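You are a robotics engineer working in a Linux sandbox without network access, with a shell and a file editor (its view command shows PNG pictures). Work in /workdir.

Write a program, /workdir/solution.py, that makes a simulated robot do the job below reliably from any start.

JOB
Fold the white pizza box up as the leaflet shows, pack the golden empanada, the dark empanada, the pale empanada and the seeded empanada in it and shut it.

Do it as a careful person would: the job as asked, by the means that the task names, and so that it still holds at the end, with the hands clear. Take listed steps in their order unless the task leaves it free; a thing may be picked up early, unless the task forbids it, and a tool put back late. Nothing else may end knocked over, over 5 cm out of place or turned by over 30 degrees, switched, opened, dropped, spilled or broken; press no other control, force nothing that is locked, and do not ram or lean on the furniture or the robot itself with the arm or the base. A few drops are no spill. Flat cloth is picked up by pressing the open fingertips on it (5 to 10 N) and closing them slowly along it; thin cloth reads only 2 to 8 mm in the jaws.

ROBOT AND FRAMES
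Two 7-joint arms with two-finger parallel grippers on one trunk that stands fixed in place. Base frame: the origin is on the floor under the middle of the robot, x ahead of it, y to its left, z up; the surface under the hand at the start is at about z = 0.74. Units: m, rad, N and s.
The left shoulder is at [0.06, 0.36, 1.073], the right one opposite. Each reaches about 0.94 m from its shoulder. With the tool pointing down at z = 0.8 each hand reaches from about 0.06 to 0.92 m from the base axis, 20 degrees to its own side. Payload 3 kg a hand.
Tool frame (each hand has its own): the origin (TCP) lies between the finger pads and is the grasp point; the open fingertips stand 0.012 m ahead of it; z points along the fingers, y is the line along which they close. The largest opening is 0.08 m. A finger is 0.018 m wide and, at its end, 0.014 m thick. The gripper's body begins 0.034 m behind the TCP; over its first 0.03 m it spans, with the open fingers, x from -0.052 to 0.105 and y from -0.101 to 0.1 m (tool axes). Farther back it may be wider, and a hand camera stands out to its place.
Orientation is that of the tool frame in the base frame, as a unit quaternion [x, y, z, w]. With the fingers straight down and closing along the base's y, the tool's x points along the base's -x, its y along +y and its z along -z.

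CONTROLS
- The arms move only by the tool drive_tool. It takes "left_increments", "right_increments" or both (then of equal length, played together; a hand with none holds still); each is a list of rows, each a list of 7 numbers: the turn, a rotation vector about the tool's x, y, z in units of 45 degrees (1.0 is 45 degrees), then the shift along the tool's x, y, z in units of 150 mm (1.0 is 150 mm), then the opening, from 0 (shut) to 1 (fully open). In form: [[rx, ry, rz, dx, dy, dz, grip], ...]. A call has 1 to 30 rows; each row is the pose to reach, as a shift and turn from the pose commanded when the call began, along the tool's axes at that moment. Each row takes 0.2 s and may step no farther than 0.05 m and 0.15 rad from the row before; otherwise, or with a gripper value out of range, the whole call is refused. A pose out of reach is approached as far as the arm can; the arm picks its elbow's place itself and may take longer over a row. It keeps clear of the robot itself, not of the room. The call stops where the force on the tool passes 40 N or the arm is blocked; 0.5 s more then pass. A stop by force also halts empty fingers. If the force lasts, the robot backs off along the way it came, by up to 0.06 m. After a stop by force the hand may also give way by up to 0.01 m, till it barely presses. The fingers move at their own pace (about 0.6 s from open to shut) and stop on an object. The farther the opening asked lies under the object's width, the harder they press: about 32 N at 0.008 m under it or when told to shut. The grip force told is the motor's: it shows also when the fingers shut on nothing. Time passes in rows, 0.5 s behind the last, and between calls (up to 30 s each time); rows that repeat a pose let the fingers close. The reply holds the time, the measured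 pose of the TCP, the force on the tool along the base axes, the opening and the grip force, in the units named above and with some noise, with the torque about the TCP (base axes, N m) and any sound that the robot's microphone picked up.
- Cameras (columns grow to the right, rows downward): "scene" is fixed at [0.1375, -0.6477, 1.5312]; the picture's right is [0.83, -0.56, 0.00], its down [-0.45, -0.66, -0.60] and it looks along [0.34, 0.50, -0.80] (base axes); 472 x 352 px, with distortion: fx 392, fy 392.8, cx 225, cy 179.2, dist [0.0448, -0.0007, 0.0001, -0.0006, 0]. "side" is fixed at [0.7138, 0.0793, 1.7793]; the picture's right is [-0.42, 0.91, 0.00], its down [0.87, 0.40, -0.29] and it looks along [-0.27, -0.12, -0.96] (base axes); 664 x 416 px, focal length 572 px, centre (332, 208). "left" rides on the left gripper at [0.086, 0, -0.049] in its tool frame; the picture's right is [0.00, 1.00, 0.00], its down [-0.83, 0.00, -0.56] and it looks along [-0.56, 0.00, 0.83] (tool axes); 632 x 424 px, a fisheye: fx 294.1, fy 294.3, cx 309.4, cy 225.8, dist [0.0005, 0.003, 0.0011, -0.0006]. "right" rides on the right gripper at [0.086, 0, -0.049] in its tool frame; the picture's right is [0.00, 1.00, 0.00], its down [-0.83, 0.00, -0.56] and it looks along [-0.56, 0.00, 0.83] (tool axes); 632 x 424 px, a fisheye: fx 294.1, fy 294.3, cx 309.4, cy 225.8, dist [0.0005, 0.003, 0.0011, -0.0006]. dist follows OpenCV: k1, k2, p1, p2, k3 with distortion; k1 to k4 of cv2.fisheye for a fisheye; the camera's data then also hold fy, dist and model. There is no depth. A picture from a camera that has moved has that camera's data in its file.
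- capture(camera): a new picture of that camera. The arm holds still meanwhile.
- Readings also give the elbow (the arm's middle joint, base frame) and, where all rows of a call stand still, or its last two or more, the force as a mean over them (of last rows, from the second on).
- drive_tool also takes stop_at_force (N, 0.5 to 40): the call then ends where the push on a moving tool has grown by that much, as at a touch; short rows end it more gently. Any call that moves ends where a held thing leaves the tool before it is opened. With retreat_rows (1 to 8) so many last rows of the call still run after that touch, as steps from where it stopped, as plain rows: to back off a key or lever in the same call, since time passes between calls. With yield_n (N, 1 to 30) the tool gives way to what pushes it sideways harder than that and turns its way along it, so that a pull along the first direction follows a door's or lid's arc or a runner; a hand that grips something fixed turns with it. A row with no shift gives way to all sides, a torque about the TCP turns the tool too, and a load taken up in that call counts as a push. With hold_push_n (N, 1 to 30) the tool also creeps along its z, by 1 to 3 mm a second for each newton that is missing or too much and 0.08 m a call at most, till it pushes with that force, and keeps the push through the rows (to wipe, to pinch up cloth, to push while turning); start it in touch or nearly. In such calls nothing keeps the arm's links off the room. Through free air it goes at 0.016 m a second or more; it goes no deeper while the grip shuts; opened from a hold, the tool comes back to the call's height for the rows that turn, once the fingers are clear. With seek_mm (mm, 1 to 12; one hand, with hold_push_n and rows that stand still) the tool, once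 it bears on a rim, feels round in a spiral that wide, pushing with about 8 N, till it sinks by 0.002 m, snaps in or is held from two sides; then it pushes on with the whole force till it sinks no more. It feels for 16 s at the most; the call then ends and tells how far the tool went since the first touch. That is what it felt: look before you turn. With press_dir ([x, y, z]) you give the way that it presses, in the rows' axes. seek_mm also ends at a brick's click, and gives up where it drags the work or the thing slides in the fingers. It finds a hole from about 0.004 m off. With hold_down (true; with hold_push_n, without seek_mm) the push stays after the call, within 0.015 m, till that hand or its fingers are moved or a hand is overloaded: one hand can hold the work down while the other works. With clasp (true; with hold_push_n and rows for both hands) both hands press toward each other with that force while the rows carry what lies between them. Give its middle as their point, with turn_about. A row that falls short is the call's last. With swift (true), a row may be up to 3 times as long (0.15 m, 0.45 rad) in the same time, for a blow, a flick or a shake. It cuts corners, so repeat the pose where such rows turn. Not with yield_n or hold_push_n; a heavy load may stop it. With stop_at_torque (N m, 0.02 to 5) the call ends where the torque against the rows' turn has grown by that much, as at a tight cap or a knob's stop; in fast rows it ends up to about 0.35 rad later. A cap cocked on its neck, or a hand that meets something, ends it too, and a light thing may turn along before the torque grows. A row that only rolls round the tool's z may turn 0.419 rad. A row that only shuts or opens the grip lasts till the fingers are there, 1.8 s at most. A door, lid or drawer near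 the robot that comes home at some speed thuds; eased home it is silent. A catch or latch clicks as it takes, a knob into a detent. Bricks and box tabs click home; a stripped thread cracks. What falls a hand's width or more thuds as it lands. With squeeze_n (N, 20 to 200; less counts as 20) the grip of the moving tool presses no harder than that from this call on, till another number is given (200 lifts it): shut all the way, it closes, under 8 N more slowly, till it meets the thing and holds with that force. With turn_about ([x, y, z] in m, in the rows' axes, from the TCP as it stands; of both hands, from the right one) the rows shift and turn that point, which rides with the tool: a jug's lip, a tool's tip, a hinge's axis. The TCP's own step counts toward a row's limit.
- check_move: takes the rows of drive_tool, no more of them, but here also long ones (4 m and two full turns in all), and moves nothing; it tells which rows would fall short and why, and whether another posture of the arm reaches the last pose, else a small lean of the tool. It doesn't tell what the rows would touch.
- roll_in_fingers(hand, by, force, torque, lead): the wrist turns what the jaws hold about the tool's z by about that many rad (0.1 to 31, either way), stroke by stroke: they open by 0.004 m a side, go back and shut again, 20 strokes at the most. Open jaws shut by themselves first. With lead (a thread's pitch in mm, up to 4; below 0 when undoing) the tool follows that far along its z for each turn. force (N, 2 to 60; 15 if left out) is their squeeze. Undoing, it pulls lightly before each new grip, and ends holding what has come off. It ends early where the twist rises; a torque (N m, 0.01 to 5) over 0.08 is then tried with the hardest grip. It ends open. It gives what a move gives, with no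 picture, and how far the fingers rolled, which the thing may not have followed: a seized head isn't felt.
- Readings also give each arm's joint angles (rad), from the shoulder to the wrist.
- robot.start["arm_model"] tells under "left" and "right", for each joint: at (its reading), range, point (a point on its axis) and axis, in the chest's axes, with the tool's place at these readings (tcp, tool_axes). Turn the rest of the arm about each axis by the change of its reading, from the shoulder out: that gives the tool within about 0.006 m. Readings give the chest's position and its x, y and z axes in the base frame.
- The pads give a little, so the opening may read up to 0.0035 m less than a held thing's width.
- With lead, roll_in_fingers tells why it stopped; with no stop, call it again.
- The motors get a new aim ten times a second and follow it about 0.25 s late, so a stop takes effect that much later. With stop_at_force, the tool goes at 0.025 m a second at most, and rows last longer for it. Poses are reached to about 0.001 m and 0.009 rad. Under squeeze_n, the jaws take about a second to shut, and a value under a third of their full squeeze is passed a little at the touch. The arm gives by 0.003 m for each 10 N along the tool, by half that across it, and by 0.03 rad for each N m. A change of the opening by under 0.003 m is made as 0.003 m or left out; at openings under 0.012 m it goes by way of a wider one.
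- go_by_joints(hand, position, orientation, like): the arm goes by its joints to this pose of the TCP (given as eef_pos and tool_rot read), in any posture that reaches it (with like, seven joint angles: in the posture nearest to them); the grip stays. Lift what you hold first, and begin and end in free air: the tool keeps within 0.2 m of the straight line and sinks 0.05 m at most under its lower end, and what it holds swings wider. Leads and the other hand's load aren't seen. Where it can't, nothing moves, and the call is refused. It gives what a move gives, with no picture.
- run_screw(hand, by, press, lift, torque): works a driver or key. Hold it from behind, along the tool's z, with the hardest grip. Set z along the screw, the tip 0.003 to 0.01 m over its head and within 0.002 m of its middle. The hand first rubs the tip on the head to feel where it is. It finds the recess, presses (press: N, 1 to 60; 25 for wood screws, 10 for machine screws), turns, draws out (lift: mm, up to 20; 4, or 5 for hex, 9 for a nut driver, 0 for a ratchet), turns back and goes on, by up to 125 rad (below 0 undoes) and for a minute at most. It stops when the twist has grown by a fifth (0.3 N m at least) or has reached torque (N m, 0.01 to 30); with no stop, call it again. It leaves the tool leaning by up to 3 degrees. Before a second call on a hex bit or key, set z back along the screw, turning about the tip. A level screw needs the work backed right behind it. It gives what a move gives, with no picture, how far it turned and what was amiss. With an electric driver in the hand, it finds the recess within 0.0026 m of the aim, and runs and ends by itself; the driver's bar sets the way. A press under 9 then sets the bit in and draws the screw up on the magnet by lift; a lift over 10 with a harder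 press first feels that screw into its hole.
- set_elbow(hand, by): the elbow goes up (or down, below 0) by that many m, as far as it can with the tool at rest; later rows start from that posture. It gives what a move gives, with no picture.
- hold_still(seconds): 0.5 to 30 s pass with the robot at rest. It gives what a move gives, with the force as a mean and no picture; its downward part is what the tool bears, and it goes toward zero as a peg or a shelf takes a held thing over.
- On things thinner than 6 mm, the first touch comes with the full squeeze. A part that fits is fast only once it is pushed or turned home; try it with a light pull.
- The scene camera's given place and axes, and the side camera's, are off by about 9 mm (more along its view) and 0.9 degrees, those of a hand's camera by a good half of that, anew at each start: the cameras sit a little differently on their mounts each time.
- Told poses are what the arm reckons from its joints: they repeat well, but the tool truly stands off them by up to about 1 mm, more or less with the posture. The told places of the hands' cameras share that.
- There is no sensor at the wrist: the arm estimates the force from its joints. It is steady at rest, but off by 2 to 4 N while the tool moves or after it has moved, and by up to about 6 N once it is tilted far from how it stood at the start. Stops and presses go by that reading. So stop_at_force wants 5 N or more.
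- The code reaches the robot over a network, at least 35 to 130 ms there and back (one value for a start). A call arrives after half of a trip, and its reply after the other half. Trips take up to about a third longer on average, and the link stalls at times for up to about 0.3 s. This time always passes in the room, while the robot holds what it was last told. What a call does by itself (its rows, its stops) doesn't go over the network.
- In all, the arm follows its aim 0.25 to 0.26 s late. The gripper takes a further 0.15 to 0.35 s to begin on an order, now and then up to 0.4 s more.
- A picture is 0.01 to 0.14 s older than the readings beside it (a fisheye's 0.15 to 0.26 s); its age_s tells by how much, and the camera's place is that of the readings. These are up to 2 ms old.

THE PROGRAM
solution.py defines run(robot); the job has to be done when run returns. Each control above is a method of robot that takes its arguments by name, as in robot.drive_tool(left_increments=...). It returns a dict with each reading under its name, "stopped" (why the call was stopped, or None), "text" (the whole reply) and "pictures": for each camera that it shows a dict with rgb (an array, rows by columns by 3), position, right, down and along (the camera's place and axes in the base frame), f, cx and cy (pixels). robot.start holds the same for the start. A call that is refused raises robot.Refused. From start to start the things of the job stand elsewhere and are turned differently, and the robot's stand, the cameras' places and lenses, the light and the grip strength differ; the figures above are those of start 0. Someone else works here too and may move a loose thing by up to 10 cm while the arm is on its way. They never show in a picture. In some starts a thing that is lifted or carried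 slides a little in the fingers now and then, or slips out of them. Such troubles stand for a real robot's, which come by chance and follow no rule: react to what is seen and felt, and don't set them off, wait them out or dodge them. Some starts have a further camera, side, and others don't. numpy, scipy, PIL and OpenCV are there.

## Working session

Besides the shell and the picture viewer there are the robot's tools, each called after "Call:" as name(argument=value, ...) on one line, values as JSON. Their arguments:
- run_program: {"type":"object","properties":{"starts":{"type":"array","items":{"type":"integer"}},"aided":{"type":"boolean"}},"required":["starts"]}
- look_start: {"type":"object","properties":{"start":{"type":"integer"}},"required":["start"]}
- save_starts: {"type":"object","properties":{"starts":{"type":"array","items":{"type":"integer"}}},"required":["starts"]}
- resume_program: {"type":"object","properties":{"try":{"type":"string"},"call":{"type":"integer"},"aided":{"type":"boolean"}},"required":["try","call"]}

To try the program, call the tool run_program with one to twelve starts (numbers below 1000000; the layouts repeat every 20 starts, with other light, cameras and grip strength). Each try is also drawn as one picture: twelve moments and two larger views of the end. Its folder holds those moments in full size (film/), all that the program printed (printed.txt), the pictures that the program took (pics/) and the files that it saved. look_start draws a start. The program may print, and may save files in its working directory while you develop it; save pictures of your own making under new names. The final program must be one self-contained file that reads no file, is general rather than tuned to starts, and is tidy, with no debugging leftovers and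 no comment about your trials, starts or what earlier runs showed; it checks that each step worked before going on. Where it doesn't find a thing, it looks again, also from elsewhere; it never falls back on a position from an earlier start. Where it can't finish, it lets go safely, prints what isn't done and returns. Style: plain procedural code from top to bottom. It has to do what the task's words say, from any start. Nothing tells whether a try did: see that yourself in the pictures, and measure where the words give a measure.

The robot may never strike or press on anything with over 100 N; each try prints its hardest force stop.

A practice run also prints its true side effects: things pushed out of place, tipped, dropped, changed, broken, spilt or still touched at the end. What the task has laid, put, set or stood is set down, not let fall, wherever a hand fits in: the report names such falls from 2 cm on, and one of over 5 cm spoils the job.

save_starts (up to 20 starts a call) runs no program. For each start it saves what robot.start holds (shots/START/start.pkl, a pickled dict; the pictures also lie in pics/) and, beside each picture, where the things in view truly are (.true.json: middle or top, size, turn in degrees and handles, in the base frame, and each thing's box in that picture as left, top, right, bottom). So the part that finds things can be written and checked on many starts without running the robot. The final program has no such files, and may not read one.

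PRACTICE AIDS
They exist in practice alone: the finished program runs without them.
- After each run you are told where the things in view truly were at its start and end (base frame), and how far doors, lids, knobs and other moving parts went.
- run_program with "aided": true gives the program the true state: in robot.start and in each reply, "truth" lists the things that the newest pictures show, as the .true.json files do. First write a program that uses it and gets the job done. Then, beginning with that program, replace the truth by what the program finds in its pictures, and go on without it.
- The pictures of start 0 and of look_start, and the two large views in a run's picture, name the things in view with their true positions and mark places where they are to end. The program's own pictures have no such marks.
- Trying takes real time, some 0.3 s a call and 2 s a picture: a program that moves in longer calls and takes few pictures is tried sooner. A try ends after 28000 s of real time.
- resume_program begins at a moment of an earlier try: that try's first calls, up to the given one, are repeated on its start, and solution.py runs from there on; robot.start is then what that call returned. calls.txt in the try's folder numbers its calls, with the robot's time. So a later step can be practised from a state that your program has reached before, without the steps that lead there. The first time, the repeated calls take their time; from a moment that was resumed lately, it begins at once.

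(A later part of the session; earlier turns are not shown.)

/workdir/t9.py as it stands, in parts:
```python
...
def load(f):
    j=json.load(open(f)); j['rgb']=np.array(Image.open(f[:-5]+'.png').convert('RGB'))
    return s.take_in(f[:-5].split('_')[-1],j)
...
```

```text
truly, at the start (base frame, m): white pizza box middle [0.524, -0.198, 0.741], turned -164.0 degrees; golden empanada middle [0.461, 0.298, 0.767], turned -23.0 degrees; white pizza box inside top [0.525, -0.2, 0.743], turned -164.0 degrees; dark empanada middle [0.436, 0.222, 0.767], turned -16.0 degrees; pale empanada middle [0.575, 0.257, 0.767], turned -14.0 degrees; seeded empanada middle [0.547, 0.182, 0.767], turned -21.0 degrees; white pizza box left side middle [0.646, -0.163, 0.741], turned to 0.0 degrees (shut 90.0, open 0.0); white pizza box left front ear middle [0.613, -0.05, 0.741], turned to -0.0 degrees (shut 90.0, open 0.0); white pizza box left back ear middle [0.679, -0.275, 0.741], turned to 0.0 degrees (shut 90.0, open 0.0); white pizza box front wall middle [0.491, -0.086, 0.741], turned to -0.0 degrees (shut 90.0, open 0.0); white pizza box back wall middle [0.557, -0.311, 0.741], turned to -0.0 degrees (shut 90.0, open 0.0); leaflet middle [0.852, -0.141, 0.873], turned -86.0 degrees; white pizza box wall top middle [0.483, -0.058, 0.741], turned to -0.0 degrees (shut 90.0, open 0.0); white pizza box inner wall middle [0.476, -0.031, 0.741], turned to -0.0 degrees (shut 90.0, open 0.0); serving board middle [0.503, 0.238, 0.747], turned -109.0 degrees; white pizza box right side middle [0.402, -0.234, 0.741], turned to 0.0 degrees (shut 90.0, open 0.0)
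truly, at the end (base frame, m): white pizza box middle [0.502, -0.08, 0.741], turned -176.0 degrees; golden empanada middle [0.549, -0.114, 0.756], turned -179.0 degrees; white pizza box inside top [0.503, -0.082, 0.743], turned -176.0 degrees; dark empanada middle [0.46, -0.12, 0.756], turned 3.0 degrees; pale empanada middle [0.545, -0.046, 0.756], turned -178.0 degrees; seeded empanada middle [0.456, -0.05, 0.756], turned 3.0 degrees; white pizza box lid middle [0.503, -0.087, 0.789], turned to 94.5 degrees (shut 90.0, open 0.0); serving board middle [0.503, 0.238, 0.747], turned -109.0 degrees; white pizza box wall top middle [0.497, 0.008, 0.793], turned to 80.0 degrees (shut 90.0, open 0.0); white pizza box right lid wing middle [0.406, -0.091, 0.769], turned to 90.8 degrees (shut 90.0, open 0.0); white pizza box right side middle [0.401, -0.087, 0.767], turned to 89.8 degrees (shut 90.0, open 0.0); white pizza box right back ear middle [0.435, -0.173, 0.767], turned to 89.5 degrees (shut 90.0, open 0.0); white pizza box inner wall middle [0.497, 0.004, 0.769], turned to 99.1 degrees (shut 90.0, open 0.0); white pizza box lid flap middle [0.497, 0.0, 0.765], turned to 85.3 degrees (shut 90.0, open 0.0); white pizza box back wall middle [0.508, -0.173, 0.767], turned to 87.7 degrees (shut 90.0, open 0.0); white pizza box front wall middle [0.496, 0.011, 0.767], turned to 89.5 degrees (shut 90.0, open 0.0)
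truly, parts that move: white pizza box left side turns from 90 (shut) to 0 (open) degrees: 0 at the start, 0 to 146.7 on the way, 89.6 at the end; white pizza box left front ear turns from 90 (shut) to 0 (open) degrees: -0 at the start, -27.9 to 144.3 on the way, 89.6 at the end; white pizza box left back ear turns from 90 (shut) to 0 (open) degrees: 0 at the start, -27.9 to 148.1 on the way, 89.8 at the end; white pizza box front wall turns from 90 (shut) to 0 (open) degrees: -0 at the start, -0 to 90.7 on the way, 89.5 at the end; white pizza box back wall turns from 90 (shut) to 0 (open) degrees: -0 at the start, -0.3 to 90.5 on the way, 87.7 at the end; white pizza box wall top turns from 90 (shut) to 0 (open) degrees: -0 at the start, -0 to 98 on the way, 80 at the end; white pizza box inner wall turns from 90 (shut) to 0 (open) degrees: -0 at the start, -0 to 110.3 on the way, 99.1 at the end; white pizza box right side turns from 90 (shut) to 0 (open) degrees: 0 at the start, 0 to 147.3 on the way, 89.8 at the end
the box may have moved

start 178: the program ran to its end; ended at 1200 s after 653 calls; force stops 0; side effects: none; picture: runs/084_start178/film.png
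truly, at the start (base frame, m): white pizza box middle [0.542, -0.082, 0.741], turned 177.0 degrees; golden empanada middle [0.731, 0.349, 0.767], turned -169.0 degrees; white pizza box inside top [0.542, -0.084, 0.743], turned 177.0 degrees; dark empanada middle [0.708, 0.426, 0.767], turned -162.0 degrees; pale empanada middle [0.613, 0.318, 0.767], turned -160.0 degrees; seeded empanada middle [0.594, 0.396, 0.767], turned -167.0 degrees; white pizza box right side middle [0.415, -0.076, 0.741], turned to 0.0 degrees (shut 90.0, open 0.0); white pizza box right front ear middle [0.421, 0.042, 0.741], turned to -0.0 degrees (shut 90.0, open 0.0); white pizza box right back ear middle [0.41, -0.192, 0.741], turned to 0.0 degrees (shut 90.0, open 0.0); serving board middle [0.662, 0.375, 0.747], turned 105.0 degrees; white pizza box front wall middle [0.548, 0.035, 0.741], turned to -0.0 degrees (shut 90.0, open 0.0); white pizza box wall top middle [0.55, 0.064, 0.741], turned to -0.0 degrees (shut 90.0, open 0.0); white pizza box inner wall middle [0.551, 0.092, 0.741], turned to -0.0 degrees (shut 90.0, open 0.0); white pizza box back wall middle [0.537, -0.199, 0.741], turned to -0.0 degrees (shut 90.0, open 0.0); white pizza box left side middle [0.669, -0.088, 0.741], turned to 0.0 degrees (shut 90.0, open 0.0); white pizza box right lid wing middle [0.414, -0.309, 0.741], turned to 0.0 degrees (shut 90.0, open 0.0)
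truly, at the end (base frame, m): white pizza box middle [0.502, -0.085, 0.741], turned -176.0 degrees; golden empanada middle [0.551, -0.119, 0.756], turned -175.0 degrees; white pizza box inside top [0.502, -0.087, 0.743], turned -176.0 degrees; dark empanada middle [0.46, -0.126, 0.756], turned 5.0 degrees; pale empanada middle [0.545, -0.051, 0.756], turned -175.0 degrees; seeded empanada middle [0.457, -0.057, 0.756], turned 3.0 degrees; white pizza box lid middle [0.503, -0.092, 0.791], turned to 93.6 degrees (shut 90.0, open 0.0); white pizza box wall top middle [0.495, 0.003, 0.793], turned to 81.0 degrees (shut 90.0, open 0.0); white pizza box right lid wing middle [0.406, -0.097, 0.771], turned to 90.8 degrees (shut 90.0, open 0.0); white pizza box right side middle [0.401, -0.093, 0.767], turned to 89.8 degrees (shut 90.0, open 0.0); white pizza box right back ear middle [0.436, -0.179, 0.767], turned to 89.5 degrees (shut 90.0, open 0.0); white pizza box lid flap middle [0.496, -0.005, 0.768], turned to 86.2 degrees (shut 90.0, open 0.0); white pizza box inner wall middle [0.496, 0.0, 0.769], turned to 98.1 degrees (shut 90.0, open 0.0); white pizza box front wall middle [0.495, 0.007, 0.767], turned to 89.5 degrees (shut 90.0, open 0.0); white pizza box back wall middle [0.509, -0.177, 0.767], turned to 87.6 degrees (shut 90.0, open 0.0); white pizza box left lid wing middle [0.599, -0.081, 0.771], turned to 90.3 degrees (shut 90.0, open 0.0)
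truly, parts that move: white pizza box right side turns from 90 (shut) to 0 (open) degrees: 0 at the start, 0 to 147.2 on the way, 89.8 at the end; white pizza box right front ear turns from 90 (shut) to 0 (open) degrees: -0 at the start, -29.5 to 143.1 on the way, 89.6 at the end; white pizza box right back ear turns from 90 (shut) to 0 (open) degrees: 0 at the start, -29.4 to 147.9 on the way, 89.5 at the end; white pizza box front wall turns from 90 (shut) to 0 (open) degrees: -0 at the start, -0 to 90.7 on the way, 89.5 at the end; white pizza box wall top turns from 90 (shut) to 0 (open) degrees: -0 at the start, -0.2 to 97.8 on the way, 81 at the end; white pizza box inner wall turns from 90 (shut) to 0 (open) degrees: -0 at the start, -0 to 110.3 on the way, 98.1 at the end; white pizza box back wall turns from 90 (shut) to 0 (open) degrees: -0 at the start, -0.6 to 90.5 on the way, 87.6 at the end; white pizza box left side turns from 90 (shut) to 0 (open) degrees: 0 at the start, 0 to 146.8 on the way, 89.6 at the end
the box may have moved

start 179: the program ran to its end; ended at 1262 s after 676 calls; force stops 0; side effects: none; picture: runs/084_start179/film.png
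truly, at the start (base frame, m): white pizza box middle [0.445, -0.238, 0.741], turned 179.0 degrees; golden empanada middle [0.462, 0.132, 0.767], turned 3.0 degrees; white pizza box inside top [0.445, -0.239, 0.743], turned 179.0 degrees; dark empanada middle [0.473, 0.052, 0.767], turned 10.0 degrees; pale empanada middle [0.583, 0.145, 0.767], turned 12.0 degrees; seeded empanada middle [0.591, 0.065, 0.767], turned 5.0 degrees; serving board middle [0.527, 0.096, 0.747], turned -83.0 degrees; white pizza box left side middle [0.573, -0.24, 0.741], turned to 0.0 degrees (shut 90.0, open 0.0); white pizza box left back ear middle [0.57, -0.356, 0.741], turned to 0.0 degrees (shut 90.0, open 0.0); leaflet middle [0.777, -0.36, 0.873], turned -99.0 degrees; white pizza box left front ear middle [0.574, -0.122, 0.741], turned to -0.0 degrees (shut 90.0, open 0.0); white pizza box back wall middle [0.443, -0.355, 0.741], turned to -0.0 degrees (shut 90.0, open 0.0); white pizza box front wall middle [0.447, -0.12, 0.741], turned to -0.0 degrees (shut 90.0, open 0.0); white pizza box wall top middle [0.448, -0.091, 0.741], turned to -0.0 degrees (shut 90.0, open 0.0); white pizza box inner wall middle [0.448, -0.063, 0.741], turned to -0.0 degrees (shut 90.0, open 0.0); white pizza box left lid wing middle [0.558, -0.472, 0.741], turned to 0.0 degrees (shut 90.0, open 0.0)
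truly, at the end (base frame, m): white pizza box middle [0.492, -0.121, 0.741], turned -176.0 degrees; golden empanada middle [0.539, -0.156, 0.756], turned -176.0 degrees; white pizza box inside top [0.493, -0.123, 0.743], turned -176.0 degrees; dark empanada middle [0.452, -0.162, 0.756], turned 2.0 degrees; pale empanada middle [0.535, -0.088, 0.756], turned -176.0 degrees; seeded empanada middle [0.447, -0.093, 0.756], turned 1.0 degrees; white pizza box lid middle [0.493, -0.128, 0.789], turned to 94.4 degrees (shut 90.0, open 0.0); white pizza box wall top middle [0.486, -0.033, 0.793], turned to 82.0 degrees (shut 90.0, open 0.0); white pizza box right lid wing middle [0.397, -0.133, 0.769], turned to 92.1 degrees (shut 90.0, open 0.0); white pizza box right side middle [0.391, -0.129, 0.767], turned to 89.7 degrees (shut 90.0, open 0.0); white pizza box right back ear middle [0.426, -0.215, 0.767], turned to 89.5 degrees (shut 90.0, open 0.0); white pizza box inner wall middle [0.486, -0.037, 0.768], turned to 97.1 degrees (shut 90.0, open 0.0); white pizza box lid flap middle [0.487, -0.042, 0.765], turned to 85.3 degrees (shut 90.0, open 0.0); white pizza box front wall middle [0.486, -0.03, 0.767], turned to 89.5 degrees (shut 90.0, open 0.0); white pizza box back wall middle [0.499, -0.214, 0.767], turned to 87.7 degrees (shut 90.0, open 0.0); white pizza box left lid wing middle [0.59, -0.119, 0.769], turned to 90.0 degrees (shut 90.0, open 0.0)
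truly, parts that move: white pizza box left side turns from 90 (shut) to 0 (open) degrees: 0 at the start, 0 to 147.5 on the way, 89.6 at the end; white pizza box left back ear turns from 90 (shut) to 0 (open) degrees: 0 at the start, -30.7 to 148.9 on the way, 89.5 at the end; white pizza box left front ear turns from 90 (shut) to 0 (open) degrees: -0 at the start, -30.8 to 142.8 on the way, 89.6 at the end; white pizza box back wall turns from 90 (shut) to 0 (open) degrees: -0 at the start, -0.5 to 90.5 on the way, 87.7 at the end; white pizza box front wall turns from 90 (shut) to 0 (open) degrees: -0 at the start, -0 to 90.7 on the way, 89.5 at the end; white pizza box wall top turns from 90 (shut) to 0 (open) degrees: -0 at the start, -0 to 98 on the way, 82 at the end; white pizza box inner wall turns from 90 (shut) to 0 (open) degrees: -0 at the start, -0 to 105.5 on the way, 97.1 at the end; white pizza box left lid wing turns from 90 (shut) to 0 (open) degrees: 0 at the start, 0 to 157.3 on the way, 90 at the end
the box may have moved

start 184: the program ran to its end; ended at 1276 s after 671 calls; force stops 0; side effects: none; picture: runs/084_start184/film.png
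truly, at the start (base frame, m): white pizza box middle [0.442, 0.016, 0.741], turned -167.0 degrees; golden empanada middle [0.386, 0.367, 0.767], turned 69.0 degrees; white pizza box inside top [0.442, 0.014, 0.743], turned -167.0 degrees; dark empanada middle [0.463, 0.345, 0.767], turned 76.0 degrees; pale empanada middle [0.423, 0.482, 0.767], turned 78.0 degrees; seeded empanada middle [0.499, 0.457, 0.767], turned 71.0 degrees; white pizza box left side middle [0.566, 0.044, 0.741], turned to 0.0 degrees (shut 90.0, open 0.0); white pizza box front wall middle [0.416, 0.13, 0.741], turned to -0.0 degrees (shut 90.0, open 0.0); white pizza box left front ear middle [0.54, 0.158, 0.741], turned to -0.0 degrees (shut 90.0, open 0.0); white pizza box wall top middle [0.41, 0.159, 0.741], turned to -0.0 degrees (shut 90.0, open 0.0); white pizza box inner wall middle [0.404, 0.186, 0.741], turned to -0.0 degrees (shut 90.0, open 0.0); white pizza box back wall middle [0.468, -0.098, 0.741], turned to -0.0 degrees (shut 90.0, open 0.0); white pizza box left back ear middle [0.592, -0.07, 0.741], turned to 0.0 degrees (shut 90.0, open 0.0); white pizza box right side middle [0.318, -0.012, 0.741], turned to 0.0 degrees (shut 90.0, open 0.0); white pizza box right front ear middle [0.292, 0.103, 0.741], turned to -0.0 degrees (shut 90.0, open 0.0); serving board middle [0.445, 0.411, 0.747], turned -17.0 degrees
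truly, at the end (base frame, m): white pizza box middle [0.502, -0.084, 0.741], turned -176.0 degrees; golden empanada middle [0.545, -0.119, 0.756], turned -179.0 degrees; white pizza box inside top [0.502, -0.085, 0.743], turned -176.0 degrees; dark empanada middle [0.463, -0.124, 0.756], turned 0.0 degrees; pale empanada middle [0.542, -0.052, 0.756], turned -178.0 degrees; seeded empanada middle [0.46, -0.057, 0.756], turned 3.0 degrees; serving board middle [0.445, 0.411, 0.747], turned -17.0 degrees; white pizza box lid middle [0.502, -0.091, 0.789], turned to 94.5 degrees (shut 90.0, open 0.0); white pizza box wall top middle [0.496, 0.005, 0.793], turned to 84.7 degrees (shut 90.0, open 0.0); white pizza box right lid wing middle [0.406, -0.094, 0.769], turned to 91.3 degrees (shut 90.0, open 0.0); white pizza box right side middle [0.4, -0.09, 0.767], turned to 89.8 degrees (shut 90.0, open 0.0); white pizza box right front ear middle [0.424, 0.0, 0.767], turned to 89.6 degrees (shut 90.0, open 0.0); white pizza box inner wall middle [0.496, 0.001, 0.768], turned to 94.4 degrees (shut 90.0, open 0.0); white pizza box lid flap middle [0.496, -0.004, 0.765], turned to 85.3 degrees (shut 90.0, open 0.0); white pizza box front wall middle [0.496, 0.008, 0.767], turned to 89.5 degrees (shut 90.0, open 0.0); white pizza box back wall middle [0.508, -0.176, 0.767], turned to 87.7 degrees (shut 90.0, open 0.0)
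truly, parts that move: white pizza box left side turns from 90 (shut) to 0 (open) degrees: 0 at the start, 0 to 148.5 on the way, 89.6 at the end; white pizza box front wall turns from 90 (shut) to 0 (open) degrees: -0 at the start, -0 to 90.6 on the way, 89.5 at the end; white pizza box left front ear turns from 90 (shut) to 0 (open) degrees: -0 at the start, -35.1 to 144.5 on the way, 89.6 at the end; white pizza box wall top turns from 90 (shut) to 0 (open) degrees: -0 at the start, -0 to 98 on the way, 84.7 at the end; white pizza box inner wall turns from 90 (shut) to 0 (open) degrees: -0 at the start, -0 to 110.5 on the way, 94.4 at the end; white pizza box back wall turns from 90 (shut) to 0 (open) degrees: -0 at the start, -3.2 to 90.5 on the way, 87.7 at the end; white pizza box left back ear turns from 90 (shut) to 0 (open) degrees: 0 at the start, -35 to 149.7 on the way, 89.5 at the end; white pizza box right side turns from 90 (shut) to 0 (open) degrees: 0 at the start, 0 to 146.8 on the way, 89.8 at the end
```

```bash
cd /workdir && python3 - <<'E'
import glob, json
from PIL import Image, ImageDraw
ds=sorted(glob.glob('/workdir/runs/084_start*'))
W,H=316,212
sheet=Image.new('RGB',(W*6,H*4))
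num=lambda f:int(f.split('/')[-1].split('_')[0])
for i,d in enumerate(ds):
    fs=sorted(glob.glob(d+'/pics/*_left.json'),key=num)
    hi=[f for f in fs if json.load(open(f))['position'][2]>1.03]
    a=Image.open(hi[-2][:-5]+'.png').convert('RGB').crop((130,10,502,260)).resize((W,H))
    b=Image.open(sorted(glob.glob(d+'/film/*.png'))[-1]).convert('RGB').resize((W,H))
    ImageDraw.Draw(a).text((4,4),d[-3:],fill=(255,0,0))
    sheet.paste(a,((i%3)*2*W,(i//3)*H)); sheet.paste(b,((i%3)*2*W+W,(i//3)*H))
sheet.save('/workdir/pics/ends_084.png')
E
```

```text
(no output)
```

View /workdir/pics/ends_084.png

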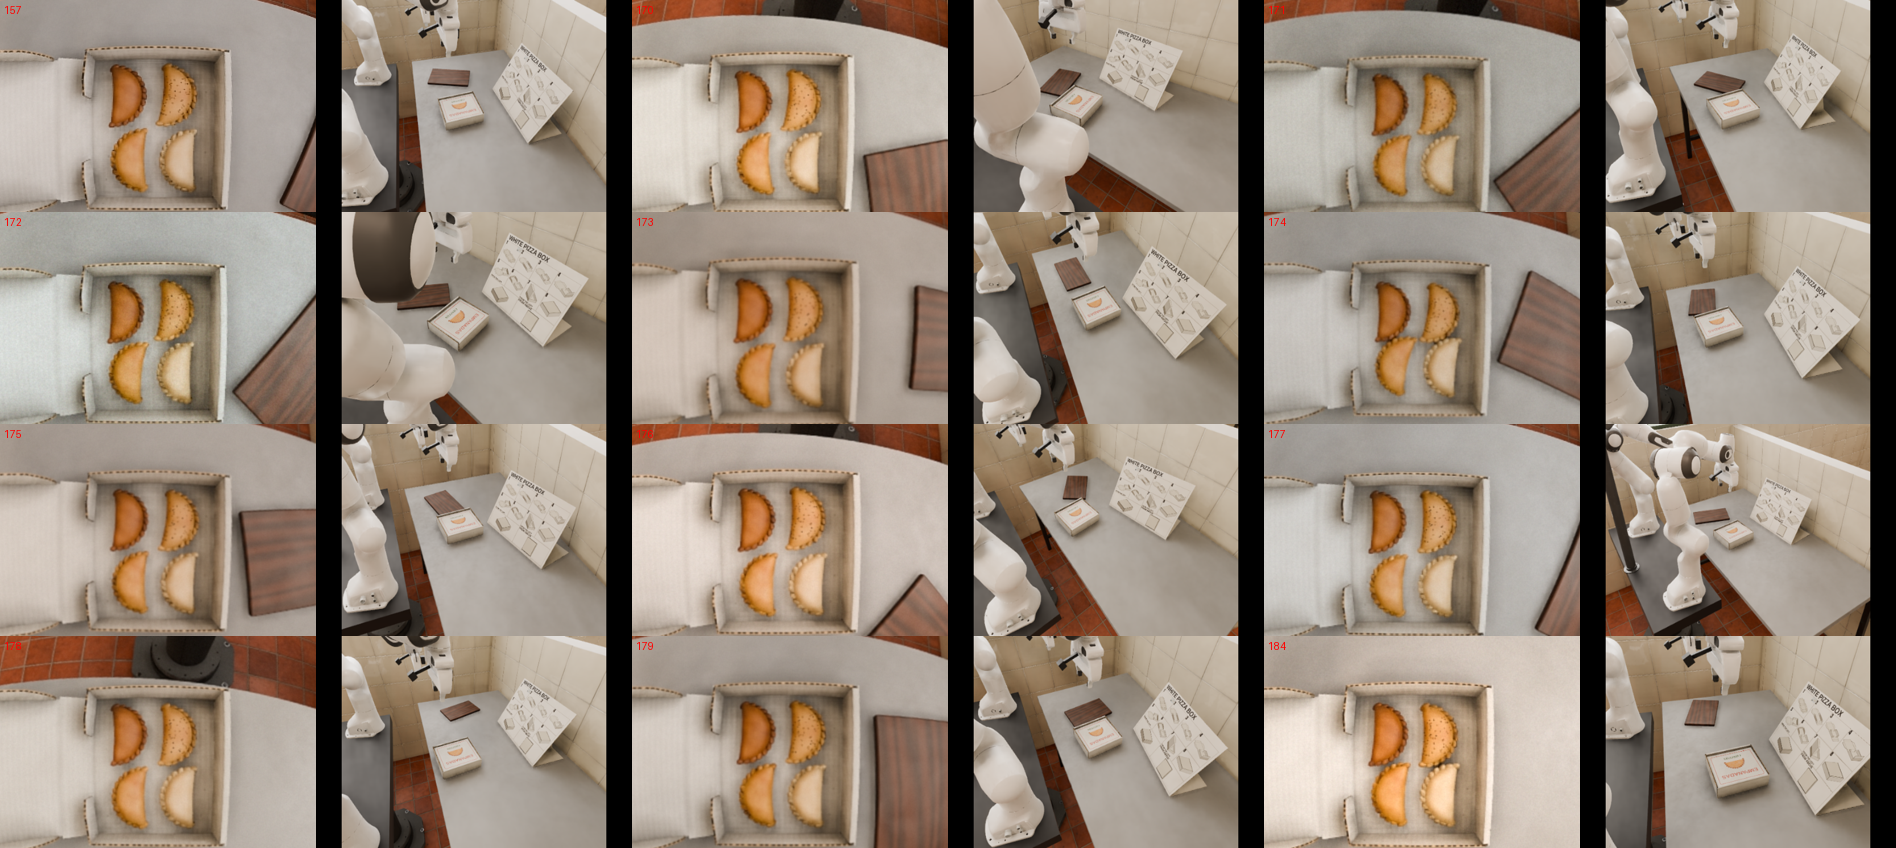

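```bash
cd /workdir && cmp solution.py runs/084_start184/solution.py && cmp solution.py v/solution_084.py && echo "identical to the tested program"; grep -nE "truth|pickle|open\(|imread|np\.load|np\.save" solution.py; grep -n "#" solution.py | cut -c1-110
```

```text
identical to the tested program
43:# ---------------------------------------------------------------- frames and motion
227:# ---------------------------------------------------------------- the box's shape
306:# ---------------------------------------------------------------- pictures
546:# ---------------------------------------------------------------- where to work
631:# ---------------------------------------------------------------- looking
766:# ---------------------------------------------------------------- holding and sliding the box
867:# ---------------------------------------------------------------- folding
1048:# ---------------------------------------------------------------- the lid
1141:# ---------------------------------------------------------------- packing
1374:# ---------------------------------------------------------------- the job
```

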